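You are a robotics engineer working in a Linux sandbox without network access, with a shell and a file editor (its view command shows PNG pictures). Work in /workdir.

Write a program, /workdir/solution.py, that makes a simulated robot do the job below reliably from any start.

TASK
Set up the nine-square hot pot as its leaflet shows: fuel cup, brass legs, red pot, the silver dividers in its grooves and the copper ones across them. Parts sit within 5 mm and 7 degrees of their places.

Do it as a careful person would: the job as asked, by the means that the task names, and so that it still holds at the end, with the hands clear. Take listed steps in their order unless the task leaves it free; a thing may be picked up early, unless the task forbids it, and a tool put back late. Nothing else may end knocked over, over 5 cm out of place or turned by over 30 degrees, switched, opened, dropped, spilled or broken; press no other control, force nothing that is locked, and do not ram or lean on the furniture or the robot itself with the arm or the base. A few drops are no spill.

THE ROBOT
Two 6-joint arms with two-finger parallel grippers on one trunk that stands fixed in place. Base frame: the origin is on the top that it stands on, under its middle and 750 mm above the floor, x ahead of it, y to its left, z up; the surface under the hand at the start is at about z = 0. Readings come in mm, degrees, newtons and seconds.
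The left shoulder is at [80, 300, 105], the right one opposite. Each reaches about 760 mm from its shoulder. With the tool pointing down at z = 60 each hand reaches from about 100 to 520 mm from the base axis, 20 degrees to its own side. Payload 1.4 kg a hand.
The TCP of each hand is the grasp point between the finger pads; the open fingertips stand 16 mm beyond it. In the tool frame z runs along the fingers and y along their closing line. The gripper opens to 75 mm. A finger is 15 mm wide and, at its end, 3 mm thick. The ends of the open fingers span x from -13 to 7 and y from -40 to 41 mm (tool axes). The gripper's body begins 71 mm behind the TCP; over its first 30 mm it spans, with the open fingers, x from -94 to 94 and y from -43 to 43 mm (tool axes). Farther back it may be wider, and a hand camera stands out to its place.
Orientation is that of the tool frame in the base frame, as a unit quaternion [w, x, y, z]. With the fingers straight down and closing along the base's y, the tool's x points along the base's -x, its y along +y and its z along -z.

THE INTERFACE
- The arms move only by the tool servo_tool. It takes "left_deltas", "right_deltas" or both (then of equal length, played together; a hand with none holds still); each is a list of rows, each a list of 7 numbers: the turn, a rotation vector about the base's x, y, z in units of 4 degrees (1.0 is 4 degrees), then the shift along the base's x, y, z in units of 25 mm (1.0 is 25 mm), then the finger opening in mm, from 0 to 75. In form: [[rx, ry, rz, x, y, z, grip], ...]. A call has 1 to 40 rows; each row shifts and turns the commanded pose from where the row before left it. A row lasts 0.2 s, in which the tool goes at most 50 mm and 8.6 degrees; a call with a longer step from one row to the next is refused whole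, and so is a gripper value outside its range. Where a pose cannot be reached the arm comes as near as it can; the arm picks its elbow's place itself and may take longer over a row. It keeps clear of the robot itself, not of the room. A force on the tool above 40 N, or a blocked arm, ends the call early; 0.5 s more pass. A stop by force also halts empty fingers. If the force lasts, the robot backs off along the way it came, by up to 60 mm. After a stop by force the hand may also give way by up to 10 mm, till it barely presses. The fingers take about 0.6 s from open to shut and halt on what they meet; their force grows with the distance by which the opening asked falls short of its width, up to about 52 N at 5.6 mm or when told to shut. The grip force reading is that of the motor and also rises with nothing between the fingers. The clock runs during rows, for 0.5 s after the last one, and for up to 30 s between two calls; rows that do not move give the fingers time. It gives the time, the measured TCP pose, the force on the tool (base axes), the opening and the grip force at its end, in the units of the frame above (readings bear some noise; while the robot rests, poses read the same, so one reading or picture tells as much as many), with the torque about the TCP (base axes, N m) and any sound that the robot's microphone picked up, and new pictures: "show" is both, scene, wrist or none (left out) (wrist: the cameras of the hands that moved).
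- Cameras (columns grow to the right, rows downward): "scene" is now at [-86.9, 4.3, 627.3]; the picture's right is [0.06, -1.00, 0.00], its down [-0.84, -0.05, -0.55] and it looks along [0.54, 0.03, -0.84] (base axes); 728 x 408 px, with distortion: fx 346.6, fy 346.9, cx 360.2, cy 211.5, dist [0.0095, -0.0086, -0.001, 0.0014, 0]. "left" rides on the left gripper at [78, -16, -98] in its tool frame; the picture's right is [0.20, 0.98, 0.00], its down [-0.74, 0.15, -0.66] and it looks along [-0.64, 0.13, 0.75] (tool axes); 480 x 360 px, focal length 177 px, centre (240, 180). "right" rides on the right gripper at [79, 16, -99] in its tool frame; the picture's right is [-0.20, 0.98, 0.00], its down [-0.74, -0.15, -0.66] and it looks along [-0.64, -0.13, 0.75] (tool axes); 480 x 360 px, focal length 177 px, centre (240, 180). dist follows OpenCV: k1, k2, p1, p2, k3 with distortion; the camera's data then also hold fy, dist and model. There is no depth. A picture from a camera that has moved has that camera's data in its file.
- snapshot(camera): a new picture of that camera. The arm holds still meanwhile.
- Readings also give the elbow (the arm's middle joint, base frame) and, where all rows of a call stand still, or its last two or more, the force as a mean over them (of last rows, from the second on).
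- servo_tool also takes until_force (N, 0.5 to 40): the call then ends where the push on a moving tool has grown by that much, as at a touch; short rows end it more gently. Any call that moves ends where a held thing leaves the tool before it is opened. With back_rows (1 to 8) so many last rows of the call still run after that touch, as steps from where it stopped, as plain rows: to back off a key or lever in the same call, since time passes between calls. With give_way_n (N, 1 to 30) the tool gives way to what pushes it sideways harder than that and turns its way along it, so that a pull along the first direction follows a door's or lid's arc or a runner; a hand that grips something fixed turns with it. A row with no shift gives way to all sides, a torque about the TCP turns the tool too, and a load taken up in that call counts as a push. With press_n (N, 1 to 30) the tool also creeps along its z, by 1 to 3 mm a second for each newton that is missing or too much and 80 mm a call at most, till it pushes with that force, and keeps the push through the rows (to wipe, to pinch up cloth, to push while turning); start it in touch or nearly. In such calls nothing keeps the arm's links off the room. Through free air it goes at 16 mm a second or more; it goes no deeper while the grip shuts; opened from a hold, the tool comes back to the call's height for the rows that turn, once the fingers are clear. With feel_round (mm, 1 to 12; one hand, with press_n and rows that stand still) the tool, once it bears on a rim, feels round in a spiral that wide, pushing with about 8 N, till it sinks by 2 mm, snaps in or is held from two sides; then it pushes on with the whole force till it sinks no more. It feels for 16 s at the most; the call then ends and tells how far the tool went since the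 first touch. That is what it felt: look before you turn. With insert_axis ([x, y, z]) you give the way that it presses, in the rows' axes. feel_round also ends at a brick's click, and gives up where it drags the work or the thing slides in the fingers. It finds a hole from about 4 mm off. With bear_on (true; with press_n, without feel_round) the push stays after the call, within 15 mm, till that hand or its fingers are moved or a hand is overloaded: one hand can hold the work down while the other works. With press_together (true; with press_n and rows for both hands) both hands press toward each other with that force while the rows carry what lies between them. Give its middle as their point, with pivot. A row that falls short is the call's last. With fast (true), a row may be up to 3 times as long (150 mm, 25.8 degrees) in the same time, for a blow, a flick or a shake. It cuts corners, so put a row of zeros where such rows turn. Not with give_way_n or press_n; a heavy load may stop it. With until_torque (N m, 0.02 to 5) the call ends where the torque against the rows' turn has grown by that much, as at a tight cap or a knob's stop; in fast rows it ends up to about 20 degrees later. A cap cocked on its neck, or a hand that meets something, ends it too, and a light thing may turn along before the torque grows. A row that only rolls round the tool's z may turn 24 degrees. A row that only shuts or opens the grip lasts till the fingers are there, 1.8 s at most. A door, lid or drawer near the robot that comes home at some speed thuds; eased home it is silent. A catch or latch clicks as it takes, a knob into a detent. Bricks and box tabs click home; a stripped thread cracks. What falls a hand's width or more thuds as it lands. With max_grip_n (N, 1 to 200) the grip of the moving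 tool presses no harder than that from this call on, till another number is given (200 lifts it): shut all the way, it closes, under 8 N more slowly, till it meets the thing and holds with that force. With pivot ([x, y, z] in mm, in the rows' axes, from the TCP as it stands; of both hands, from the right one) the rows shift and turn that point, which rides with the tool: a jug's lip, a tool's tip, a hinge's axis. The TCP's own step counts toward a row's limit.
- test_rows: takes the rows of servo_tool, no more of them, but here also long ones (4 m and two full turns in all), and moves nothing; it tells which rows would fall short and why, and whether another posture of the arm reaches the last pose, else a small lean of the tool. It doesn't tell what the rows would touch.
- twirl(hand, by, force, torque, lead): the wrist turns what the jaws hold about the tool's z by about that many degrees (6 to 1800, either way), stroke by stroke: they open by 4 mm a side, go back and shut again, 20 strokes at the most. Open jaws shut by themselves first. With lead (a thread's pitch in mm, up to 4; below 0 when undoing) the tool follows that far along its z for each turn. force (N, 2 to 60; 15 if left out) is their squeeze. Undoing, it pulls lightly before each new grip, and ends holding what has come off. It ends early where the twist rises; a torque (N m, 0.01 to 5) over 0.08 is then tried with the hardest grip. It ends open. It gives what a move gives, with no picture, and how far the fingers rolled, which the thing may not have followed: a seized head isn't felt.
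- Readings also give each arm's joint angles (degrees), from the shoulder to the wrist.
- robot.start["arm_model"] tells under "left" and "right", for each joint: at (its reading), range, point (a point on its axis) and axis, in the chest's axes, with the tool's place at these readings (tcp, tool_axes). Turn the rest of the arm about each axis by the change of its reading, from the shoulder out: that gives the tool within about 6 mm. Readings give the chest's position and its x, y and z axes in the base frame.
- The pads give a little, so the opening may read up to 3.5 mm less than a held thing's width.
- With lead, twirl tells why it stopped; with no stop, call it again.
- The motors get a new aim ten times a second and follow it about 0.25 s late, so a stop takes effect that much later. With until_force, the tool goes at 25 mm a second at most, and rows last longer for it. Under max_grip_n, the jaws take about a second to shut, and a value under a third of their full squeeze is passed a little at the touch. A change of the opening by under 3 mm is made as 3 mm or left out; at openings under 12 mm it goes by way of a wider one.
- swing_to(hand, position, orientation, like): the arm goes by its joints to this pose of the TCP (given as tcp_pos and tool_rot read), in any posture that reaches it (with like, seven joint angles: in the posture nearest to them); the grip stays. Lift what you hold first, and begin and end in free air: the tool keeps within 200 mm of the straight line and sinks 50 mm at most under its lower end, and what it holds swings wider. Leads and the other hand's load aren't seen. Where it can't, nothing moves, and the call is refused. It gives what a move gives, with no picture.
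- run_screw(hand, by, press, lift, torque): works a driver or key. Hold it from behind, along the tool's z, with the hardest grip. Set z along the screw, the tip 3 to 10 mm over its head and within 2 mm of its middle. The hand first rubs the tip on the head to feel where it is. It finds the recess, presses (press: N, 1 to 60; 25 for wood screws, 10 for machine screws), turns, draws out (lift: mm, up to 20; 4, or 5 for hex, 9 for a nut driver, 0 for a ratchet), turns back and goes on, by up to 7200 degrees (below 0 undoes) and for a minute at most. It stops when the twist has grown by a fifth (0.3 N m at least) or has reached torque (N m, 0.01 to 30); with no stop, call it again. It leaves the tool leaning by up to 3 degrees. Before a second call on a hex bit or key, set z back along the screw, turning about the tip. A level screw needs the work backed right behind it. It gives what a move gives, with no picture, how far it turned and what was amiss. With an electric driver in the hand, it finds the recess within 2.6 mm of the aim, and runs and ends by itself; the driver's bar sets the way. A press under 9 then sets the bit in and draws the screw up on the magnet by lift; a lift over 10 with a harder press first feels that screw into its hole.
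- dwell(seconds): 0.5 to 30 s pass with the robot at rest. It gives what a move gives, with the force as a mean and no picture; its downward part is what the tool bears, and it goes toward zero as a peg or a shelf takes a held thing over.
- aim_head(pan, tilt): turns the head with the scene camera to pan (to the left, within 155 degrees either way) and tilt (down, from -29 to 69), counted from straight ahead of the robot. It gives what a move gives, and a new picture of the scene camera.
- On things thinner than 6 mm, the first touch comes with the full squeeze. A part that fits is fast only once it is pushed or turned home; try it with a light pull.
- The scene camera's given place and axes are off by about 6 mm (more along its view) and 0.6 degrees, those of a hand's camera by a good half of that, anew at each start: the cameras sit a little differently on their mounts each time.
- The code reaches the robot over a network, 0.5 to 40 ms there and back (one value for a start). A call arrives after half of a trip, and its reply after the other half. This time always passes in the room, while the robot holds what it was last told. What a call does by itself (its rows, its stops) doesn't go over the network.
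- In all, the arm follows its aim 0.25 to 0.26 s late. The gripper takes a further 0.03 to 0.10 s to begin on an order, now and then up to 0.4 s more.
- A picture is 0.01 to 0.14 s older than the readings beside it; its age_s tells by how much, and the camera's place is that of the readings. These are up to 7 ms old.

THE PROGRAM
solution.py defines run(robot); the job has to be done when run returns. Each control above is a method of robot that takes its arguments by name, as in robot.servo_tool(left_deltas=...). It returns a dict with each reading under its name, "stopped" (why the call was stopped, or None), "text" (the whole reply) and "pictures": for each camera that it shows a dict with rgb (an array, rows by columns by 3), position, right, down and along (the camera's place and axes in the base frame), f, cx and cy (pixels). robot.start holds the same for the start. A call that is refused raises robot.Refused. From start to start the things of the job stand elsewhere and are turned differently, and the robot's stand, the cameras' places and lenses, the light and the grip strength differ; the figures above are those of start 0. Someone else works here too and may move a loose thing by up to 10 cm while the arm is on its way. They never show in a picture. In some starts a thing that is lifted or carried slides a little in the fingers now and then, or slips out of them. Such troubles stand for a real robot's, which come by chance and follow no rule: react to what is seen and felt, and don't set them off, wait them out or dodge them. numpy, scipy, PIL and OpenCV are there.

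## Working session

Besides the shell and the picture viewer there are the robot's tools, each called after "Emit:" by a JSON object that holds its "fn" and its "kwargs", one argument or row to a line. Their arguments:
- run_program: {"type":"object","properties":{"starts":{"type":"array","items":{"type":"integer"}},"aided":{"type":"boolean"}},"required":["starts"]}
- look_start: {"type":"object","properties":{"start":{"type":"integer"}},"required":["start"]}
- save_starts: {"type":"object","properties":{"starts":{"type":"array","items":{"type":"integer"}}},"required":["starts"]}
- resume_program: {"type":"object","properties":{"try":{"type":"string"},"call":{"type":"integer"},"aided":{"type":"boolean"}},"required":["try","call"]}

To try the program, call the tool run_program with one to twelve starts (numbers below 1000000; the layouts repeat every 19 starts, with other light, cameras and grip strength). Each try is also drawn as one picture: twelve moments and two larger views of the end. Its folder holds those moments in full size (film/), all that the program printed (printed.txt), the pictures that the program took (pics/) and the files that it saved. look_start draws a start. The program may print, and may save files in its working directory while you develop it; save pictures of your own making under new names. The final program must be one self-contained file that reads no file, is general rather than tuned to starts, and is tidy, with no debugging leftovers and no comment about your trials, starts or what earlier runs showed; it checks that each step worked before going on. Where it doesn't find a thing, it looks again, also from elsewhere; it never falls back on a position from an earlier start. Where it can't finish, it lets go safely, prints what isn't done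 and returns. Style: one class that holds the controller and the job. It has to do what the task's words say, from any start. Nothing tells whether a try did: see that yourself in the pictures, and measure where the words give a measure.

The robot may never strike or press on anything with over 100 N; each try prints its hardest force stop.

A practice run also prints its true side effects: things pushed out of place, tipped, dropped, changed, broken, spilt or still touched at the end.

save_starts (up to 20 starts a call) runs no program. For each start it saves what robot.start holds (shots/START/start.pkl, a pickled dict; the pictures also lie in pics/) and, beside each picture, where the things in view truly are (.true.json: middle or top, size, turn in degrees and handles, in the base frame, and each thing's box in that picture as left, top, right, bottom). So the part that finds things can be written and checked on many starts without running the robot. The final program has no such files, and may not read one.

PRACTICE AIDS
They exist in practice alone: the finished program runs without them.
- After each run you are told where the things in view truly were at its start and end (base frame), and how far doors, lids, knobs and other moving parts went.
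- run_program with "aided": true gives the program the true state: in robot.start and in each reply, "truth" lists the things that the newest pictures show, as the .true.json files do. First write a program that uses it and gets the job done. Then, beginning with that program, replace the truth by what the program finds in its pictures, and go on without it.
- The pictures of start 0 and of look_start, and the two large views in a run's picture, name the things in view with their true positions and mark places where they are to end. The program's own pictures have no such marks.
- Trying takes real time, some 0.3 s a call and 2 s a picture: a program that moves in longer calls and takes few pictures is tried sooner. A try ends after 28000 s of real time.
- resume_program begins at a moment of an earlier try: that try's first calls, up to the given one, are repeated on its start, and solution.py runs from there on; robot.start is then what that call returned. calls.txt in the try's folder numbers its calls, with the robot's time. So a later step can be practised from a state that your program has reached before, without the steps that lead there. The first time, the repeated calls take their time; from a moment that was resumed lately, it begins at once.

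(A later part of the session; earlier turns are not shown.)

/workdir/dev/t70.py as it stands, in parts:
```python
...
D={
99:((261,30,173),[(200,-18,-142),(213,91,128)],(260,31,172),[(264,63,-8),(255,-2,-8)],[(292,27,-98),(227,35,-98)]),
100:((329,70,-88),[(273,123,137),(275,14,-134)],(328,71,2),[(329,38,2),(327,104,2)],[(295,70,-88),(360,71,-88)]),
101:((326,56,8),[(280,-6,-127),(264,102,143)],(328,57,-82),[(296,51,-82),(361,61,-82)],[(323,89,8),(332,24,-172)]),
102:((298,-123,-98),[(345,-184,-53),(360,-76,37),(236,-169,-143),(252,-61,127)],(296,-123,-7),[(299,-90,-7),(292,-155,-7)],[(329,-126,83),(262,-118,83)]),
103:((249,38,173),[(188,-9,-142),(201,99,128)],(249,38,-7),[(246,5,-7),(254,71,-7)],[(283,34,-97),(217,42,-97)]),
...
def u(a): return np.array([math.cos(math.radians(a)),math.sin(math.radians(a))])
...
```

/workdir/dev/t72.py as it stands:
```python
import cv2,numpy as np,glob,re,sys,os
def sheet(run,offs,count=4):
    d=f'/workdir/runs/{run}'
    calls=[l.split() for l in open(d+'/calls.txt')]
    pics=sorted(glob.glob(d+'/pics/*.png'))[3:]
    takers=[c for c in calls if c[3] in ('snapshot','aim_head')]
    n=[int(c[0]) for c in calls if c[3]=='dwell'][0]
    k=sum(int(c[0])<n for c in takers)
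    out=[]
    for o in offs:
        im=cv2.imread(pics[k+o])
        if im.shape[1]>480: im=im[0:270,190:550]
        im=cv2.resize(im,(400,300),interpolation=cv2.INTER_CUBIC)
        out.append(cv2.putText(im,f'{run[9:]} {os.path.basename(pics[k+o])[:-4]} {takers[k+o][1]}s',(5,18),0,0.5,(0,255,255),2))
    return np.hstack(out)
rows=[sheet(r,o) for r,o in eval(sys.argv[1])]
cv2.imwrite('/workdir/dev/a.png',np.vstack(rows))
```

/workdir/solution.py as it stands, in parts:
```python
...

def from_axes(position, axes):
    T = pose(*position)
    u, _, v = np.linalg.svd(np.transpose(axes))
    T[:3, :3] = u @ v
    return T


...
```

View /workdir/dev/b.png

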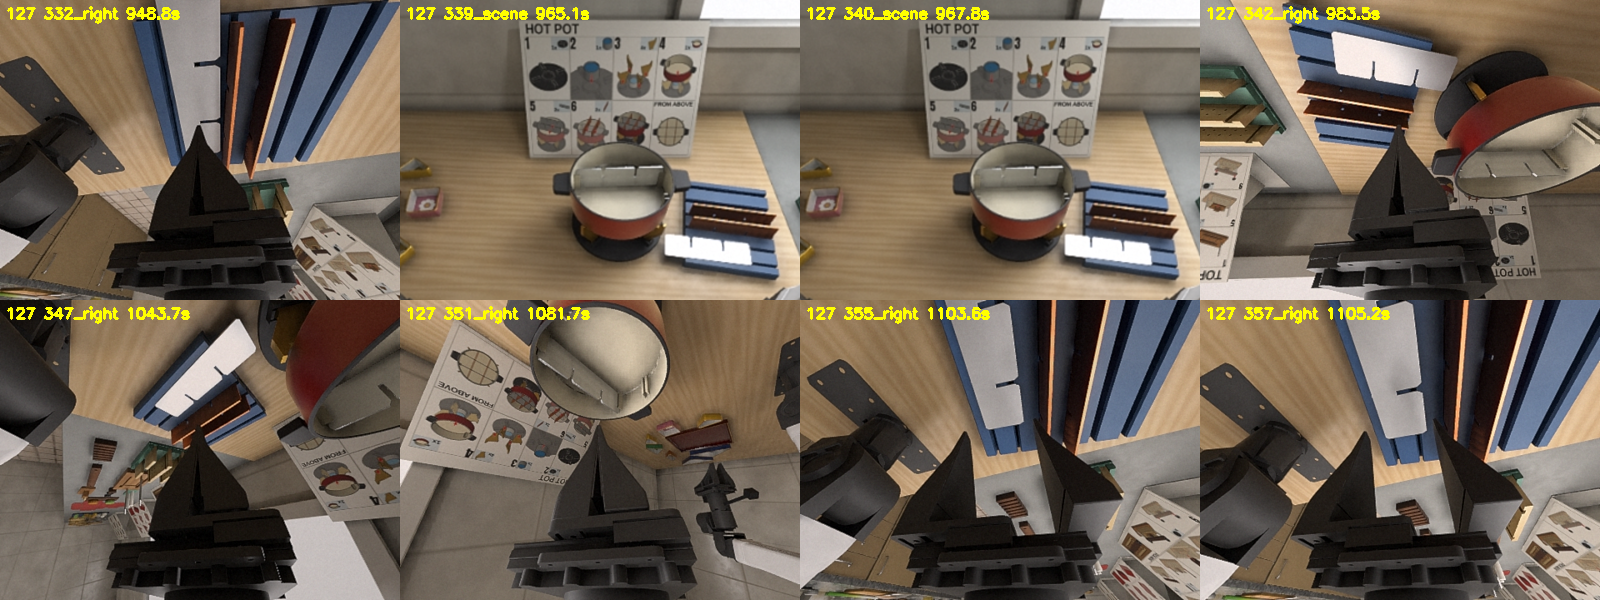

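View /workdir/dev/a.png

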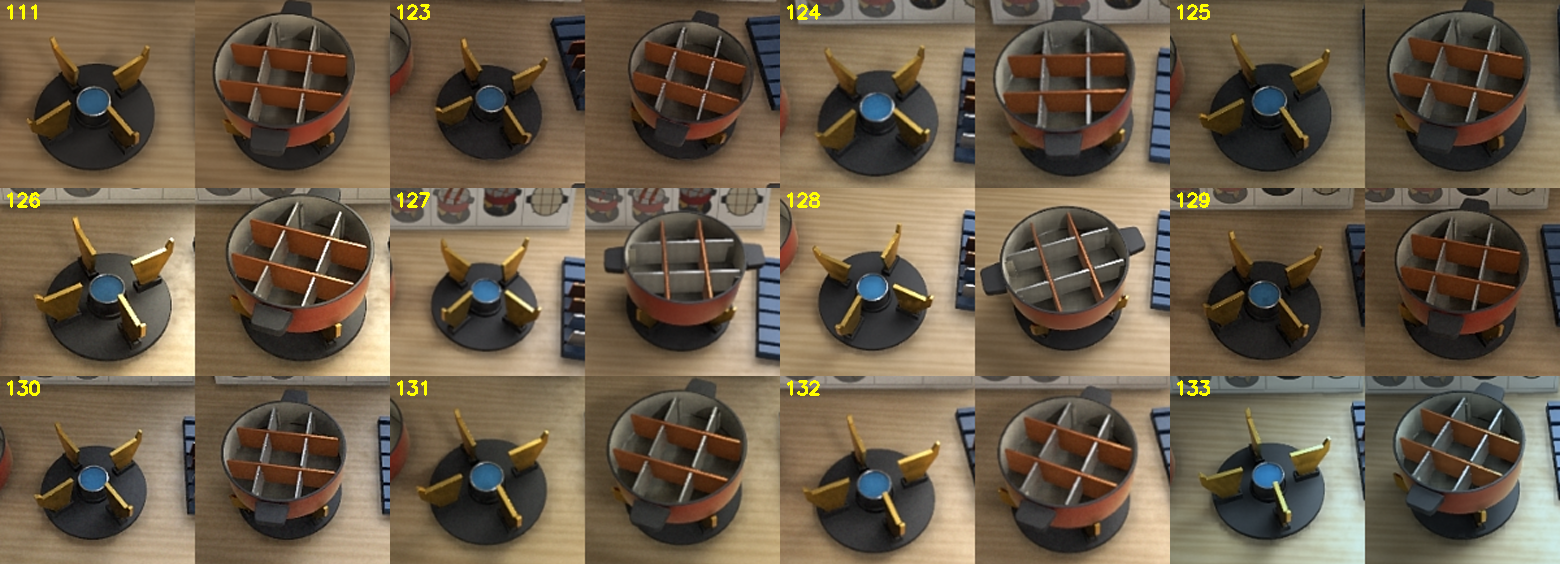

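Emit:
{"fn": "run_program", "kwargs": {
  "starts": [134,135,136,137,138,139,140,141,142,143,144,145]
}}

```text
start 134: the program ran to its end; ended at 938 s after 458 calls; force stops 0; side effects: none; picture: runs/033_start134/film.png
truly, at the start (base frame, mm): cast iron stove plate middle [413.0, 10.0, 14.0], turned -7.0 degrees; fuel cup middle [497.0, 165.0, 19.0], turned 90.0 degrees; brass stove leg middle [361.0, -272.0, 54.0], turned -90.0 degrees; brass stove leg middle [362.0, -180.0, 54.0], turned -90.0 degrees; brass stove leg middle [404.0, -272.0, 54.0], turned -90.0 degrees; brass stove leg middle [405.0, -180.0, 54.0], turned -90.0 degrees; red hot pot middle [308.0, 268.0, 32.0], turned 1.0 degrees; silver divider middle [216.0, -225.0, 34.0], turned -90.0 degrees; silver divider middle [251.0, -225.0, 34.0], turned -90.0 degrees; copper divider middle [286.0, -225.0, 34.0], turned -90.0 degrees; copper divider middle [321.0, -225.0, 34.0], turned -90.0 degrees; blue drying rack middle [310.0, -225.0, 11.0], turned -90.0 degrees; end board middle [294.0, -445.0, 24.0], turned -90.0 degrees; square dish middle [387.0, 478.0, 14.0], turned -84.0 degrees; grooved side board middle [390.0, -495.0, 29.0], turned -90.0 degrees; grooved side board middle [342.0, -495.0, 29.0], turned -90.0 degrees
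truly, at the end (base frame, mm): cast iron stove plate middle [413.0, 10.0, 14.0], turned -7.0 degrees; brass stove leg middle [352.0, -38.0, 58.0], turned -142.0 degrees; brass stove leg middle [365.0, 71.0, 58.0], turned 128.0 degrees; red hot pot middle [413.0, 12.0, 120.0], turned -8.0 degrees; silver divider middle [408.0, -21.0, 118.0], turned -7.0 degrees; silver divider middle [417.0, 45.0, 118.0], turned -7.0 degrees; copper divider middle [445.0, 8.0, 118.0], turned -98.0 degrees; copper divider middle [381.0, 16.0, 118.0], turned -98.0 degrees; end board middle [294.0, -445.0, 24.0], turned -90.0 degrees; small triangular dish middle [257.0, 492.0, 14.0], turned -170.0 degrees; grooved side board middle [342.0, -495.0, 29.0], turned -90.0 degrees; end board middle [294.0, -545.0, 24.0], turned -90.0 degrees; green drying rack middle [342.0, -495.0, 1.0], turned -90.0 degrees; ribbed drain board middle [177.0, -500.0, -1.0], turned -86.0 degrees; grooved side board middle [390.0, -495.0, 29.0], turned -90.0 degrees; square dish middle [387.0, 478.0, 14.0], turned -84.0 degrees
The hot pot is set up.

start 135: the program ran to its end; ended at 688 s after 369 calls; force stops 0; side effects: none; picture: runs/033_start135/film.png
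truly, at the start (base frame, mm): cast iron stove plate middle [236.0, 2.0, 14.0], turned -179.0 degrees; fuel cup middle [464.0, 25.0, 19.0], turned -43.0 degrees; brass stove leg middle [462.0, -273.0, 54.0], turned -86.0 degrees; brass stove leg middle [455.0, -181.0, 54.0], turned -86.0 degrees; brass stove leg middle [505.0, -269.0, 54.0], turned -86.0 degrees; brass stove leg middle [498.0, -178.0, 54.0], turned -86.0 degrees; red hot pot middle [265.0, 236.0, 32.0], turned 1.0 degrees; silver divider middle [314.0, -238.0, 34.0], turned -86.0 degrees; silver divider middle [349.0, -235.0, 34.0], turned -86.0 degrees; copper divider middle [384.0, -232.0, 34.0], turned -86.0 degrees; copper divider middle [418.0, -230.0, 34.0], turned -86.0 degrees; blue drying rack middle [407.0, -230.0, 11.0], turned -86.0 degrees; end board middle [294.0, -445.0, 24.0], turned -90.0 degrees; square dish middle [387.0, 478.0, 14.0], turned -84.0 degrees; grooved side board middle [390.0, -495.0, 29.0], turned -90.0 degrees; grooved side board middle [342.0, -495.0, 29.0], turned -90.0 degrees
truly, at the end (base frame, mm): cast iron stove plate middle [236.0, 2.0, 14.0], turned -179.0 degrees; brass stove leg middle [181.0, 56.0, 58.0], turned 136.0 degrees; brass stove leg middle [182.0, -54.0, 58.0], turned -134.0 degrees; red hot pot middle [235.0, 0.0, 120.0], turned 2.0 degrees; silver divider middle [237.0, -33.0, 118.0], turned -178.0 degrees; silver divider middle [235.0, 33.0, 118.0], turned 2.0 degrees; copper divider middle [269.0, 2.0, 118.0], turned -88.0 degrees; copper divider middle [203.0, 0.0, 118.0], turned 92.0 degrees; end board middle [294.0, -445.0, 24.0], turned -90.0 degrees; grooved side board middle [342.0, -495.0, 29.0], turned -90.0 degrees;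 small triangular dish middle [257.0, 492.0, 14.0], turned -170.0 degrees; end board middle [294.0, -545.0, 24.0], turned -90.0 degrees; green drying rack middle [342.0, -495.0, 1.0], turned -90.0 degrees; grooved side board middle [390.0, -495.0, 29.0], turned -90.0 degrees; ribbed drain board middle [177.0, -500.0, -1.0], turned -86.0 degrees; square dish middle [387.0, 478.0, 14.0], turned -84.0 degrees
The hot pot is set up.

start 136: the program ran to its end; ended at 771 s after 406 calls; force stops 0; side effects: none; picture: runs/033_start136/film.png
truly, at the start (base frame, mm): cast iron stove plate middle [213.0, -10.0, 14.0], turned -32.0 degrees; fuel cup middle [432.0, 23.0, 19.0], turned 83.0 degrees; brass stove leg middle [377.0, -314.0, 54.0], turned -88.0 degrees; brass stove leg middle [374.0, -222.0, 54.0], turned -88.0 degrees; brass stove leg middle [420.0, -313.0, 54.0], turned -88.0 degrees; brass stove leg middle [417.0, -221.0, 54.0], turned -88.0 degrees; red hot pot middle [331.0, 266.0, 32.0], turned 2.0 degrees; silver divider middle [231.0, -272.0, 34.0], turned -88.0 degrees; silver divider middle [266.0, -271.0, 34.0], turned -88.0 degrees; copper divider middle [301.0, -270.0, 34.0], turned -88.0 degrees; copper divider middle [336.0, -269.0, 34.0], turned -88.0 degrees; blue drying rack middle [325.0, -269.0, 11.0], turned -88.0 degrees; square dish middle [337.0, 428.0, 14.0], turned -84.0 degrees; small triangular dish middle [447.0, 480.0, 14.0], turned -82.0 degrees; end board middle [244.0, -495.0, 24.0], turned -90.0 degrees; grooved side board middle [340.0, -545.0, 29.0], turned -90.0 degrees
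truly, at the end (base frame, mm): cast iron stove plate middle [213.0, -10.0, 14.0], turned -32.0 degrees; brass stove leg middle [138.0, -27.0, 58.0], turned -168.0 degrees; brass stove leg middle [195.0, 65.0, 58.0], turned 103.0 degrees; red hot pot middle [212.0, -9.0, 120.0], turned -33.0 degrees; silver divider middle [230.0, 18.0, 118.0], turned -32.0 degrees; silver divider middle [194.0, -37.0, 118.0], turned -32.0 degrees; copper divider middle [240.0, -27.0, 118.0], turned -122.0 degrees; copper divider middle [184.0, 8.0, 118.0], turned 57.0 degrees; end board middle [244.0, -495.0, 24.0], turned -90.0 degrees; grooved side board middle [292.0, -545.0, 29.0], turned -90.0 degrees; small triangular dish middle [207.0, 442.0, 14.0], turned -170.0 degrees; grooved side board middle [340.0, -545.0, 29.0], turned -90.0 degrees; green drying rack middle [292.0, -545.0, 1.0], turned -90.0 degrees; square dish middle [337.0, 428.0, 14.0], turned -84.0 degrees; end board middle [244.0, -595.0, 24.0], turned -90.0 degrees; lacquer tray middle [267.0, 615.0, 9.0], turned -90.0 degrees
The hot pot is set up.

start 137: the program ran to its end; ended at 753 s after 401 calls; force stops 0; side effects: none; picture: runs/033_start137/film.png
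truly, at the start (base frame, mm): cast iron stove plate middle [261.0, 30.0, 14.0], turned 173.0 degrees; fuel cup middle [448.0, 83.0, 19.0], turned 91.0 degrees; brass stove leg middle [395.0, -257.0, 54.0], turned -93.0 degrees; brass stove leg middle [400.0, -165.0, 54.0], turned -93.0 degrees; brass stove leg middle [438.0, -259.0, 54.0], turned -93.0 degrees; brass stove leg middle [443.0, -167.0, 54.0], turned -93.0 degrees; red hot pot middle [258.0, 268.0, 32.0], turned -180.0 degrees; silver divider middle [252.0, -203.0, 34.0], turned -93.0 degrees; silver divider middle [287.0, -205.0, 34.0], turned -93.0 degrees; copper divider middle [322.0, -207.0, 34.0], turned -93.0 degrees; copper divider middle [357.0, -209.0, 34.0], turned -93.0 degrees; blue drying rack middle [346.0, -208.0, 11.0], turned -93.0 degrees; end board middle [294.0, -445.0, 24.0], turned -90.0 degrees; square dish middle [387.0, 478.0, 14.0], turned -84.0 degrees; grooved side board middle [390.0, -495.0, 29.0], turned -90.0 degrees; grooved side board middle [342.0, -495.0, 29.0], turned -90.0 degrees
truly, at the end (base frame, mm): cast iron stove plate middle [261.0, 30.0, 14.0], turned 173.0 degrees; brass stove leg middle [200.0, -17.0, 58.0], turned -142.0 degrees; brass stove leg middle [213.0, 91.0, 58.0], turned 128.0 degrees; red hot pot middle [259.0, 30.0, 120.0], turned 173.0 degrees; silver divider middle [255.0, -2.0, 118.0], turned 173.0 degrees; silver divider middle [263.0, 63.0, 118.0], turned -7.0 degrees; copper divider middle [227.0, 35.0, 118.0], turned -97.0 degrees; copper divider middle [293.0, 27.0, 118.0], turned -97.0 degrees; end board middle [294.0, -445.0, 24.0], turned -90.0 degrees; small triangular dish middle [257.0, 492.0, 14.0], turned -170.0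 degrees; end board middle [294.0, -545.0, 24.0], turned -90.0 degrees; grooved side board middle [342.0, -495.0, 29.0], turned -90.0 degrees; green drying rack middle [342.0, -495.0, 1.0], turned -90.0 degrees; grooved side board middle [390.0, -495.0, 29.0], turned -90.0 degrees; ribbed drain board middle [177.0, -500.0, -1.0], turned -86.0 degrees; square dish middle [387.0, 478.0, 14.0], turned -84.0 degrees
The hot pot is set up.

start 138: the program ran to its end; ended at 665 s after 362 calls; force stops 0; side effects: none; picture: runs/033_start138/film.png
truly, at the start (base frame, mm): cast iron stove plate middle [329.0, 70.0, 14.0], turned -88.0 degrees; fuel cup middle [484.0, 108.0, 19.0], turned 103.0 degrees; brass stove leg middle [407.0, -214.0, 54.0], turned -74.0 degrees; brass stove leg middle [382.0, -126.0, 54.0], turned -74.0 degrees; brass stove leg middle [448.0, -202.0, 54.0], turned -74.0 degrees; brass stove leg middle [423.0, -114.0, 54.0], turned -74.0 degrees; red hot pot middle [323.0, 310.0, 32.0], turned 5.0 degrees; silver divider middle [255.0, -210.0, 34.0], turned -74.0 degrees; silver divider middle [289.0, -200.0, 34.0], turned -74.0 degrees; copper divider middle [322.0, -190.0, 34.0], turned -74.0 degrees; copper divider middle [356.0, -181.0, 34.0], turned -74.0 degrees; blue drying rack middle [345.0, -184.0, 11.0], turned -74.0 degrees; end board middle [294.0, -445.0, 24.0], turned -90.0 degrees; square dish middle [387.0, 478.0, 14.0], turned -84.0 degrees; grooved side board middle [390.0, -495.0, 29.0], turned -90.0 degrees; grooved side board middle [342.0, -495.0, 29.0], turned -90.0 degrees
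truly, at the end (base frame, mm): cast iron stove plate middle [329.0, 70.0, 14.0], turned -88.0 degrees; brass stove leg middle [273.0, 124.0, 58.0], turned 137.0 degrees; brass stove leg middle [275.0, 14.0, 58.0], turned -134.0 degrees; red hot pot middle [326.0, 70.0, 120.0], turned 1.0 degrees; silver divider middle [325.0, 104.0, 118.0], turned 1.0 degrees; silver divider middle [327.0, 38.0, 118.0], turned 1.0 degrees; copper divider middle [294.0, 71.0, 118.0], turned -89.0 degrees; copper divider middle [359.0, 71.0, 118.0], turned -89.0 degrees; end board middle [294.0, -445.0, 24.0], turned -90.0 degrees; small triangular dish middle [257.0, 492.0, 14.0], turned -170.0 degrees; grooved side board middle [342.0, -495.0, 29.0], turned -90.0 degrees; end board middle [294.0, -545.0, 24.0], turned -90.0 degrees; green drying rack middle [342.0, -495.0, 1.0], turned -90.0 degrees; grooved side board middle [390.0, -495.0, 29.0], turned -90.0 degrees; ribbed drain board middle [177.0, -500.0, -1.0], turned -86.0 degrees; square dish middle [387.0, 478.0, 14.0], turned -84.0 degrees
The hot pot is set up.

start 139: the program ran to its end; ended at 675 s after 356 calls; force stops 0; side effects: none; picture: runs/033_start139/film.png
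truly, at the start (base frame, mm): cast iron stove plate middle [326.0, 56.0, 14.0], turned 8.0 degrees; fuel cup middle [489.0, 152.0, 19.0], turned 88.0 degrees; brass stove leg middle [325.0, -233.0, 54.0], turned -74.0 degrees; brass stove leg middle [299.0, -145.0, 54.0], turned -74.0 degrees; brass stove leg middle [366.0, -221.0, 54.0], turned -74.0 degrees; brass stove leg middle [341.0, -133.0, 54.0], turned -74.0 degrees; red hot pot middle [383.0, 303.0, 32.0], turned 0.0 degrees; silver divider middle [172.0, -228.0, 34.0], turned -74.0 degrees; silver divider middle [206.0, -219.0, 34.0], turned -74.0 degrees; copper divider middle [240.0, -209.0, 34.0], turned -74.0 degrees; copper divider middle [273.0, -199.0, 34.0], turned -74.0 degrees; blue drying rack middle [263.0, -203.0, 11.0], turned -74.0 degrees; end board middle [294.0, -445.0, 24.0], turned -90.0 degrees; square dish middle [387.0, 478.0, 14.0], turned -84.0 degrees; grooved side board middle [390.0, -495.0, 29.0], turned -90.0 degrees; grooved side board middle [342.0, -495.0, 29.0], turned -90.0 degrees
truly, at the end (base frame, mm): cast iron stove plate middle [326.0, 56.0, 14.0], turned 8.0 degrees; brass stove leg middle [279.0, -6.0, 58.0], turned -127.0 degrees; brass stove leg middle [264.0, 102.0, 58.0], turned 143.0 degrees; red hot pot middle [325.0, 57.0, 120.0], turned 8.0 degrees; silver divider middle [320.0, 89.0, 118.0], turned 8.0 degrees; silver divider middle [329.0, 24.0, 118.0], turned -172.0 degrees; copper divider middle [358.0, 61.0, 118.0], turned -82.0 degrees; copper divider middle [292.0, 52.0, 118.0], turned -82.0 degrees; end board middle [294.0, -445.0, 24.0], turned -90.0 degrees; grooved side board middle [342.0, -495.0, 29.0], turned -90.0 degrees; small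 triangular dish middle [257.0, 492.0, 14.0], turned -170.0 degrees; end board middle [294.0, -545.0, 24.0], turned -90.0 degrees; green drying rack middle [342.0, -495.0, 1.0], turned -90.0 degrees; grooved side board middle [390.0, -495.0, 29.0], turned -90.0 degrees; ribbed drain board middle [177.0, -500.0, -1.0], turned -86.0 degrees; square dish middle [387.0, 478.0, 14.0], turned -84.0 degrees
The hot pot is set up.

start 140: the program ran to its end; ended at 767 s after 361 calls; force stops 0; side effects: none; picture: runs/033_start140/film.png
truly, at the start (base frame, mm): cast iron stove plate middle [298.0, -123.0, 14.0], turned -98.0 degrees; fuel cup middle [483.0, -97.0, 19.0], turned 77.0 degrees; brass stove leg middle [335.0, -420.0, 54.0], turned -86.0 degrees; brass stove leg middle [329.0, -328.0, 54.0], turned -86.0 degrees; brass stove leg middle [378.0, -417.0, 54.0], turned -86.0 degrees; brass stove leg middle [372.0, -325.0, 54.0], turned -86.0 degrees; red hot pot middle [302.0, 127.0, 32.0], turned 6.0 degrees; silver divider middle [187.0, -383.0, 34.0], turned -86.0 degrees; silver divider middle [222.0, -380.0, 34.0], turned -86.0 degrees; copper divider middle [257.0, -378.0, 34.0], turned -86.0 degrees; copper divider middle [292.0, -376.0, 34.0], turned -86.0 degrees; square dish middle [387.0, 328.0, 14.0], turned -84.0 degrees; small triangular dish middle [497.0, 380.0, 14.0], turned -82.0 degrees; ribbed drain board middle [177.0, -650.0, -1.0], turned -86.0 degrees; end board middle [294.0, -595.0, 24.0], turned -90.0 degrees; small triangular dish middle [257.0, 342.0, 14.0], turned -170.0 degrees
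truly, at the end (base frame, mm): cast iron stove plate middle [298.0, -123.0, 14.0], turned -98.0 degrees; fuel cup middle [299.0, -123.0, 31.0], turned -157.0 degrees; brass stove leg middle [345.0, -184.0, 58.0], turned -53.0 degrees; brass stove leg middle [252.0, -61.0, 58.0], turned 127.0 degrees; brass stove leg middle [236.0, -169.0, 58.0], turned -143.0 degrees; brass stove leg middle [360.0, -76.0, 58.0], turned 37.0 degrees; red hot pot middle [296.0, -123.0, 120.0], turned -7.0 degrees; silver divider middle [300.0, -89.0, 118.0], turned -7.0 degrees; silver divider middle [292.0, -155.0, 118.0], turned -7.0 degrees; copper divider middle [329.0, -126.0, 118.0], turned 83.0 degrees; copper divider middle [263.0, -118.0, 118.0], turned 83.0 degrees; lacquer tray middle [317.0, 515.0, 9.0], turned -90.0 degrees; blue drying rack middle [281.0, -377.0, 11.0], turned -86.0 degrees; small triangular dish middle [257.0, 342.0, 14.0], turned -170.0 degrees; end board middle [294.0, -595.0, 24.0], turned -90.0 degrees; grooved side board middle [342.0, -645.0, 29.0], turned -90.0 degrees
Trouble: the right arm stopped short: stopped in row 10 (right hand): the held thing left the tool; the commanded pose is now the measured one.
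The hot pot is set up.

start 141: the program ran to its end; ended at 691 s after 362 calls; force stops 0; side effects: none; picture: runs/033_start141/film.png
truly, at the start (base frame, mm): cast iron stove plate middle [249.0, 38.0, 14.0], turned 173.0 degrees; fuel cup middle [444.0, 32.0, 19.0], turned -14.0 degrees; brass stove leg middle [351.0, -250.0, 54.0], turned -79.0 degrees; brass stove leg middle [334.0, -160.0, 54.0], turned -79.0 degrees; brass stove leg middle [393.0, -242.0, 54.0], turned -79.0 degrees; brass stove leg middle [376.0, -152.0, 54.0], turned -79.0 degrees; red hot pot middle [386.0, 284.0, 32.0], turned -2.0 degrees; silver divider middle [200.0, -232.0, 34.0], turned -79.0 degrees; silver divider middle [235.0, -226.0, 34.0], turned -79.0 degrees; copper divider middle [269.0, -219.0, 34.0], turned -79.0 degrees; copper divider middle [303.0, -213.0, 34.0], turned -79.0 degrees; blue drying rack middle [292.0, -215.0, 11.0], turned -79.0 degrees; square dish middle [387.0, 478.0, 14.0], turned -84.0 degrees; end board middle [294.0, -445.0, 24.0], turned -90.0 degrees; grooved side board middle [390.0, -495.0, 29.0], turned -90.0 degrees; grooved side board middle [342.0, -495.0, 29.0], turned -90.0 degrees
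truly, at the end (base frame, mm): cast iron stove plate middle [249.0, 38.0, 14.0], turned 173.0 degrees; brass stove leg middle [201.0, 98.0, 58.0], turned 128.0 degrees; brass stove leg middle [188.0, -10.0, 58.0], turned -142.0 degrees; red hot pot middle [247.0, 37.0, 120.0], turned -7.0 degrees; silver divider middle [245.0, 4.0, 118.0], turned -7.0 degrees; silver divider middle [252.0, 70.0, 118.0], turned -7.0 degrees; copper divider middle [216.0, 41.0, 118.0], turned -97.0 degrees; copper divider middle [281.0, 33.0, 118.0], turned -97.0 degrees; end board middle [294.0, -445.0, 24.0], turned -90.0 degrees; small triangular dish middle [257.0, 492.0, 14.0], turned -170.0 degrees; grooved side board middle [342.0, -495.0, 29.0], turned -90.0 degrees; end board middle [294.0, -545.0, 24.0], turned -90.0 degrees; green drying rack middle [342.0, -495.0, 1.0], turned -90.0 degrees; grooved side board middle [390.0, -495.0, 29.0], turned -90.0 degrees; ribbed drain board middle [177.0, -500.0, -1.0], turned -86.0 degrees; square dish middle [387.0, 478.0, 14.0], turned -84.0 degrees
The hot pot is set up.

start 142: the program ran to its end; ended at 801 s after 389 calls; force stops 0; side effects: none; picture: runs/033_start142/film.png
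truly, at the start (base frame, mm): cast iron stove plate middle [237.0, -61.0, 14.0], turned -107.0 degrees; fuel cup middle [432.0, 5.0, 19.0], turned 3.0 degrees; brass stove leg middle [417.0, -359.0, 54.0], turned -84.0 degrees; brass stove leg middle [408.0, -268.0, 54.0], turned -84.0 degrees; brass stove leg middle [460.0, -355.0, 54.0], turned -84.0 degrees; brass stove leg middle [451.0, -264.0, 54.0], turned -84.0 degrees; red hot pot middle [346.0, 195.0, 32.0], turned -1.0 degrees; silver divider middle [268.0, -328.0, 34.0], turned -84.0 degrees; silver divider middle [303.0, -324.0, 34.0], turned -84.0 degrees; copper divider middle [338.0, -321.0, 34.0], turned -84.0 degrees; copper divider middle [373.0, -317.0, 34.0], turned -84.0 degrees; blue drying rack middle [362.0, -318.0, 11.0], turned -84.0 degrees; square dish middle [387.0, 378.0, 14.0], turned -84.0 degrees; small triangular dish middle [497.0, 430.0, 14.0], turned -82.0 degrees; small triangular dish middle [257.0, 392.0, 14.0], turned -170.0 degrees; end board middle [294.0, -545.0, 24.0], turned -90.0 degrees
truly, at the end (base frame, mm): cast iron stove plate middle [237.0, -61.0, 14.0], turned -107.0 degrees; brass stove leg middle [169.0, -98.0, 58.0], turned -152.0 degrees; brass stove leg middle [201.0, 7.0, 58.0], turned 118.0 degrees; red hot pot middle [236.0, -60.0, 120.0], turned -16.0 degrees; silver divider middle [245.0, -28.0, 118.0], turned -17.0 degrees; silver divider middle [227.0, -92.0, 118.0], turned -17.0 degrees; copper divider middle [268.0, -69.0, 118.0], turned -107.0 degrees; copper divider middle [205.0, -50.0, 118.0], turned -106.0 degrees; end board middle [294.0, -545.0, 24.0], turned -90.0 degrees; small triangular dish middle [257.0, 392.0, 14.0], turned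 -170.0 degrees; lacquer tray middle [317.0, 565.0, 9.0], turned -90.0 degrees; grooved side board middle [342.0, -595.0, 29.0], turned -90.0 degrees; square dish middle [387.0, 378.0, 14.0], turned -84.0 degrees; green drying rack middle [342.0, -595.0, 1.0], turned -90.0 degrees; grooved side board middle [390.0, -595.0, 29.0], turned -90.0 degrees; end board middle [294.0, -645.0, 24.0], turned -90.0 degrees
Trouble: the right arm stopped short: stopped in row 5 (right hand): the held thing left the tool; the commanded pose is now the measured one.
The hot pot is set up.

start 143: the program ran to its end; ended at 693 s after 352 calls; force stops 0; side effects: none; picture: runs/033_start143/film.png
truly, at the start (base frame, mm): cast iron stove plate middle [268.0, 62.0, 14.0], turned -88.0 degrees; fuel cup middle [427.0, 123.0, 19.0], turned -75.0 degrees; brass stove leg middle [337.0, -225.0, 54.0], turned -98.0 degrees; brass stove leg middle [349.0, -134.0, 54.0], turned -98.0 degrees; brass stove leg middle [380.0, -231.0, 54.0], turned -98.0 degrees; brass stove leg middle [392.0, -140.0, 54.0], turned -98.0 degrees; red hot pot middle [276.0, 317.0, 32.0], turned -1.0 degrees; silver divider middle [199.0, -160.0, 34.0], turned -98.0 degrees; silver divider middle [234.0, -165.0, 34.0], turned -98.0 degrees; copper divider middle [269.0, -170.0, 34.0], turned -98.0 degrees; copper divider middle [303.0, -174.0, 34.0], turned -98.0 degrees; blue drying rack middle [293.0, -173.0, 11.0], turned -98.0 degrees; square dish middle [337.0, 478.0, 14.0], turned -84.0 degrees; grooved side board middle [340.0, -495.0, 29.0], turned -90.0 degrees; grooved side board middle [292.0, -495.0, 29.0], turned -90.0 degrees; green drying rack middle [292.0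, -495.0, 1.0], turned -90.0 degrees
truly, at the end (base frame, mm): cast iron stove plate middle [268.0, 62.0, 14.0], turned -88.0 degrees; brass stove leg middle [215.0, 5.0, 58.0], turned -133.0 degrees; brass stove leg middle [212.0, 115.0, 58.0], turned 137.0 degrees; red hot pot middle [267.0, 63.0, 120.0], turned 2.0 degrees; silver divider middle [267.0, 96.0, 118.0], turned 2.0 degrees; silver divider middle [268.0, 30.0, 118.0], turned -178.0 degrees; copper divider middle [235.0, 62.0, 118.0], turned -89.0 degrees; copper divider middle [300.0, 63.0, 118.0], turned -88.0 degrees; grooved side board middle [292.0, -495.0, 29.0], turned -90.0 degrees; end board middle [244.0, -445.0, 24.0], turned -90.0 degrees; grooved side board middle [340.0, -495.0, 29.0], turned -90.0 degrees; end board middle [244.0, -545.0, 24.0], turned -90.0 degrees; small triangular dish middle [207.0, 492.0, 14.0], turned -170.0 degrees; green drying rack middle [292.0, -495.0, 1.0], turned -90.0 degrees; square dish middle [337.0, 478.0, 14.0], turned -84.0 degrees; ribbed drain board middle [127.0, -500.0, -1.0], turned -86.0 degrees
The hot pot is set up.

start 144: the program ran to its end; ended at 766 s after 412 calls; force stops 0; side effects: none; picture: runs/033_start144/film.png
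truly, at the start (base frame, mm): cast iron stove plate middle [262.0, 53.0, 14.0], turned 167.0 degrees; fuel cup middle [449.0, 152.0, 19.0], turned -104.0 degrees; brass stove leg middle [433.0, -260.0, 54.0], turned -93.0 degrees; brass stove leg middle [437.0, -169.0, 54.0], turned -93.0 degrees; brass stove leg middle [476.0, -263.0, 54.0], turned -93.0 degrees; brass stove leg middle [480.0, -171.0, 54.0], turned -93.0 degrees; red hot pot middle [327.0, 309.0, 32.0], turned -3.0 degrees; silver divider middle [290.0, -207.0, 34.0], turned -93.0 degrees; silver divider middle [325.0, -209.0, 34.0], turned -93.0 degrees; copper divider middle [360.0, -210.0, 34.0], turned -93.0 degrees; copper divider middle [395.0, -212.0, 34.0], turned -93.0 degrees; blue drying rack middle [384.0, -212.0, 11.0], turned -93.0 degrees; end board middle [294.0, -445.0, 24.0], turned -90.0 degrees; square dish middle [387.0, 478.0, 14.0], turned -84.0 degrees; grooved side board middle [390.0, -495.0, 29.0], turned -90.0 degrees; grooved side board middle [342.0, -495.0, 29.0], turned -90.0 degrees
truly, at the end (base frame, mm): cast iron stove plate middle [262.0, 53.0, 14.0], turned 167.0 degrees; brass stove leg middle [197.0, 11.0, 58.0], turned -148.0 degrees; brass stove leg middle [221.0, 118.0, 58.0], turned 122.0 degrees; red hot pot middle [261.0, 52.0, 120.0], turned -12.0 degrees; silver divider middle [253.0, 20.0, 118.0], turned -12.0 degrees; silver divider middle [267.0, 84.0, 118.0], turned -12.0 degrees; copper divider middle [228.0, 58.0, 118.0], turned -102.0 degrees; copper divider middle [293.0, 45.0, 118.0], turned -102.0 degrees; end board middle [294.0, -445.0, 24.0], turned -90.0 degrees; small triangular dish middle [257.0, 492.0, 14.0], turned -170.0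 degrees; grooved side board middle [342.0, -495.0, 29.0], turned -90.0 degrees; end board middle [294.0, -545.0, 24.0], turned -90.0 degrees; green drying rack middle [342.0, -495.0, 1.0], turned -90.0 degrees; grooved side board middle [390.0, -495.0, 29.0], turned -90.0 degrees; ribbed drain board middle [177.0, -500.0, -1.0], turned -86.0 degrees; square dish middle [387.0, 478.0, 14.0], turned -84.0 degrees
The hot pot is set up.

start 145: the program ran to its end; ended at 1318 s after 484 calls; force stops 0; side effects: none; picture: runs/033_start145/film.png
truly, at the start (base frame, mm): cast iron stove plate middle [316.0, 29.0, 14.0], turned -107.0 degrees; fuel cup middle [492.0, 123.0, 19.0], turned 88.0 degrees; brass stove leg middle [405.0, -268.0, 54.0], turned -82.0 degrees; brass stove leg middle [392.0, -177.0, 54.0], turned -82.0 degrees; brass stove leg middle [447.0, -262.0, 54.0], turned -82.0 degrees; brass stove leg middle [435.0, -171.0, 54.0], turned -82.0 degrees; red hot pot middle [271.0, 300.0, 32.0], turned -5.0 degrees; silver divider middle [255.0, -242.0, 34.0], turned -82.0 degrees; silver divider middle [290.0, -238.0, 34.0], turned -82.0 degrees; copper divider middle [324.0, -233.0, 34.0], turned -82.0 degrees; copper divider middle [359.0, -228.0, 34.0], turned -82.0 degrees; blue drying rack middle [348.0, -229.0, 11.0], turned -82.0 degrees; end board middle [294.0, -445.0, 24.0], turned -90.0 degrees; square dish middle [387.0, 478.0, 14.0], turned -84.0 degrees; grooved side board middle [390.0, -495.0, 29.0], turned -90.0 degrees; grooved side board middle [342.0, -495.0, 29.0], turned -90.0 degrees
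truly, at the end (base frame, mm): cast iron stove plate middle [316.0, 29.0, 14.0], turned -107.0 degrees; brass stove leg middle [280.0, 97.0, 58.0], turned 117.0 degrees; brass stove leg middle [247.0, -7.0, 58.0], turned -152.0 degrees; red hot pot middle [316.0, 29.0, 120.0], turned -17.0 degrees; silver divider middle [305.0, -2.0, 118.0], turned -17.0 degrees; silver divider middle [324.0, 61.0, 118.0], turned -17.0 degrees; copper divider middle [346.0, 20.0, 118.0], turned -107.0 degrees; copper divider middle [283.0, 39.0, 118.0], turned -107.0 degrees; end board middle [294.0, -445.0, 24.0], turned -90.0 degrees; grooved side board middle [342.0, -495.0, 29.0], turned -90.0 degrees; small triangular dish middle [257.0, 492.0, 14.0], turned -170.0 degrees; end board middle [294.0, -545.0, 24.0], turned -90.0 degrees; green drying rack middle [342.0, -495.0, 1.0], turned -90.0 degrees; grooved side board middle [390.0, -495.0, 29.0], turned -90.0 degrees; ribbed drain board middle [177.0, -500.0, -1.0], turned -86.0 degrees; square dish middle [387.0, 478.0, 14.0], turned -84.0 degrees
Trouble: the right arm stopped short: stopped in row 8 (right hand): the held thing left the tool; the commanded pose is now the measured one.
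Trouble: no hand can bring the leg to its place.
Trouble: no hand can bring the leg to its place.
The hot pot is set up.
```

```bash
cd /workdir; python dev/t72.py "[('033_start140',(-1,0,2,3)),('033_start142',(-1,0,2,3)),('033_start145',(-1,0,2,3)),('033_start145',(24,25,27,33))]"; python -c "
import cv2; im=cv2.imread('dev/a.png'); cv2.imwrite('dev/b.png',cv2.resize(im,None,fx=.8,fy=.8,interpolation=cv2.INTER_AREA))"
python - <<'E'
import glob,json,cv2,numpy as np,re
t=open('/workdir/dev/t70.py').read()
S='''D={
134:((413,10,-7),[(352,-38,-142),(365,71,128)],(413,12,-8),[(408,-21,-7),(417,45,-7)],[(445,8,-98),(381,16,-98)]),
135:((236,2,-179),[(181,56,136),(182,-54,-134)],(235,0,2),[(237,-33,-178),(235,33,2)],[(269,2,-88),(203,0,92)]),
136:((213,-10,-32),[(138,-27,-168),(195,65,103)],(212,-9,-33),[(230,18,-32),(194,-37,-32)],[(240,-27,-122),(184,8,57)]),
137:((261,30,173),[(200,-17,-142),(213,91,128)],(259,30,173),[(255,-2,173),(263,63,-7)],[(227,35,-97),(293,27,-97)]),
138:((329,70,-88),[(273,124,137),(275,14,-134)],(326,70,1),[(325,104,1),(327,38,1)],[(294,71,-89),(359,71,-89)]),
139:((326,56,8),[(279,-6,-127),(264,102,143)],(325,57,8),[(320,89,8),(329,24,-172)],[(358,61,-82),(292,52,-82)]),
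140:((298,-123,-98),[(345,-184,-53),(252,-61,127),(236,-169,-143),(360,-76,37)],(296,-123,-7),[(300,-89,-7),(292,-155,-7)],[(329,-126,83),(263,-118,83)]),
141:((249,38,173),[(201,98,128),(188,-10,-142)],(247,37,-7),[(245,4,-7),(252,70,-7)],[(216,41,-97),(281,33,-97)]),
142:((237,-61,-107),[(169,-98,-152),(201,7,118)],(236,-60,-16),[(245,-28,-17),(227,-92,-17)],[(268,-69,-107),(205,-50,-106)]),
143:((268,62,-88),[(215,5,-133),(212,115,137)],(267,63,2),[(267,96,2),(268,30,-178)],[(235,62,-89),(300,63,-88)]),
144:((262,53,167),[(197,11,-148),(221,118,122)],(261,52,-12),[(253,20,-12),(267,84,-12)],[(228,58,-102),(293,45,-102)]),
145:((316,29,-107),[(280,97,117),(247,-7,-152)],(316,29,-17),[(305,-2,-17),(324,61,-17)],[(346,20,-107),(283,39,-107)]),
}
'''
exec(t[:t.index('D={')]+S+t[t.index('def u('):])
tiles=[]
for s,v in D.items():
    x,y=v[0][:2]
    fs=sorted(glob.glob(f'/workdir/runs/033_start{s}/pics/*_scene.png'))
    j=json.load(open(fs[-1][:-4]+'.json'))
    def crop(f):
        im=cv2.imread(f); d=np.array([x,y,60])-j['position']
        z=d@j['along']; a=int(j['cx']+j['f']*(d@j['right'])/z); b=int(j['cy']+j['f']*(d@j['down'])/z)
        return im[b-75:b+70,a-75:a+75]
    cs=[crop(f) for f in fs]
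    def blue(c):
        c=c[60:100,55:95].astype(int); return ((c[...,0]-c[...,2])>30).sum()
    k=max(i for i,c in enumerate(cs) if blue(c)>40)
    im=np.hstack([cs[k],cs[-1]]); im=cv2.resize(im,None,fx=1.2,fy=1.2,interpolation=cv2.INTER_CUBIC)
    cv2.putText(im,str(s),(4,18),0,0.6,(0,255,255),2); tiles.append(im)
cv2.imwrite('/workdir/dev/a.png',np.vstack([np.hstack(tiles[i:i+4]) for i in range(0,12,4)]))
E
cmp solution.py runs/033_start145/solution.py && cmp solution.py runs/032_start123/solution.py && echo same file; grep -cE "open\(|pickle|truth" solution.py; grep -c "^class " solution.py; cp -r src bak/src_v11
```

```text
134 legs [0.4 0. ] pot [2. 1.] dividers [0.8 1. ]
135 legs [0.7 0. ] pot [2.2 1. ] dividers [1.4 0. ]
136 legs [0.7 1. ] pot [1.4 1. ] dividers [1. 1.]
137 legs [0.6 0. ] pot [2. 0.] dividers [1.7 0. ]
138 legs [1.4 1. ] pot [3. 1.] dividers [1.8 0. ]
139 legs [0.6 0. ] pot [1.4 0. ] dividers [0.7 0. ]
140 legs [0.9 0. ] pot [2. 1.] dividers [1.3 0. ]
141 legs [1. 0.] pot [2.2 0. ] dividers [2. 0.]
142 legs [0.8 0. ] pot [1.4 1. ] dividers [1.1 1. ]
143 legs [0.6 0. ] pot [1.4 0. ] dividers [1.2 1. ]
144 legs [1.2 0. ] pot [1.4 1. ] dividers [1.2 0. ]
145 legs [0.8 1. ] pot [0. 0.] dividers [1.7 0. ]
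same file
0
1
```

View /workdir/dev/b.png

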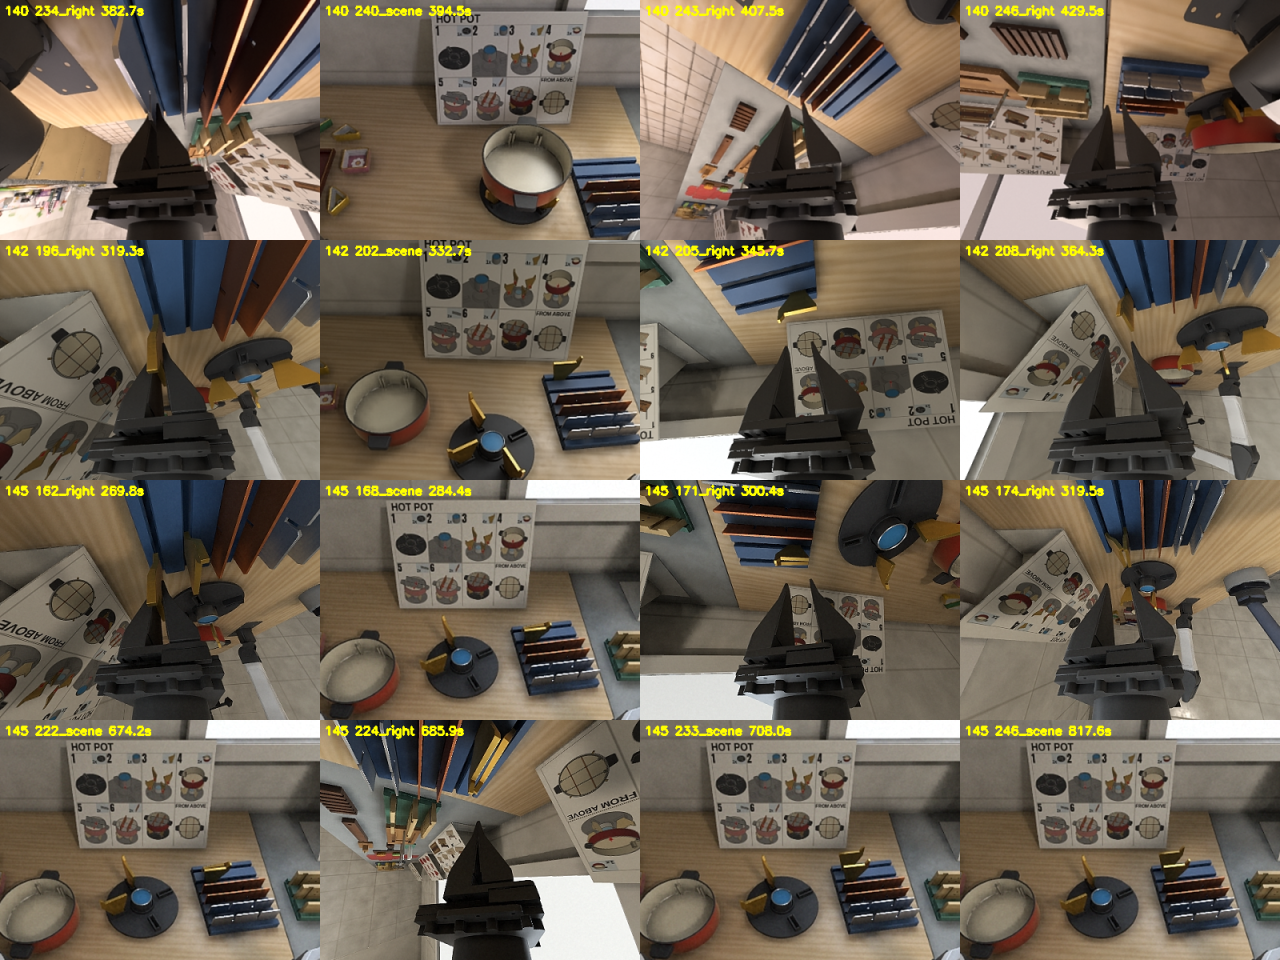

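View /workdir/dev/a.png

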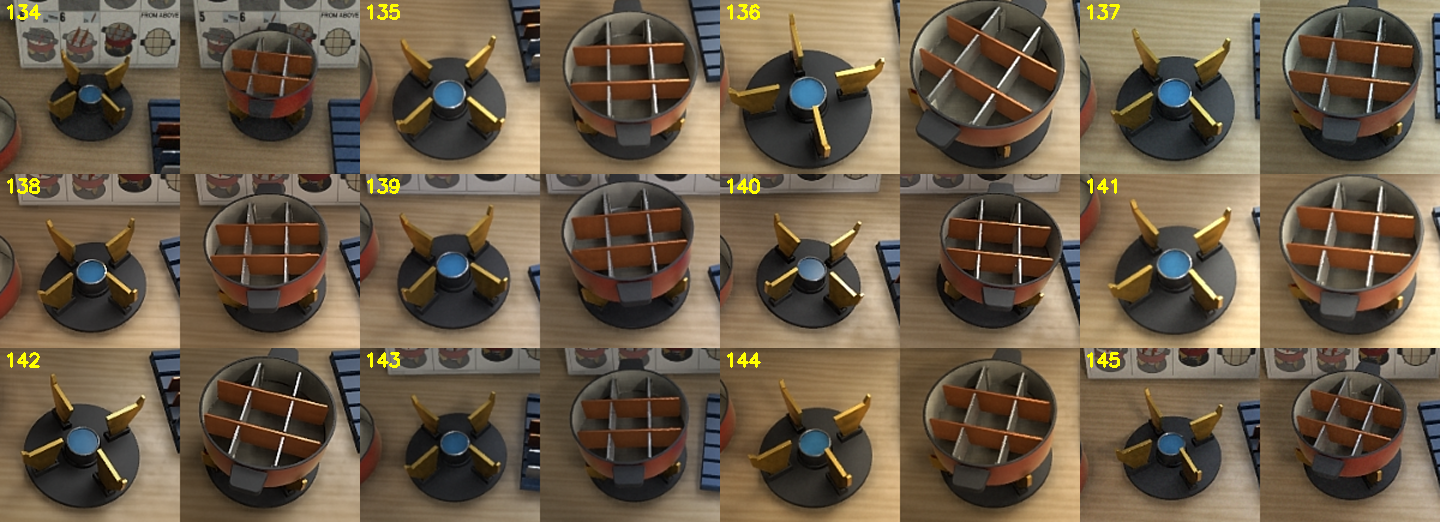

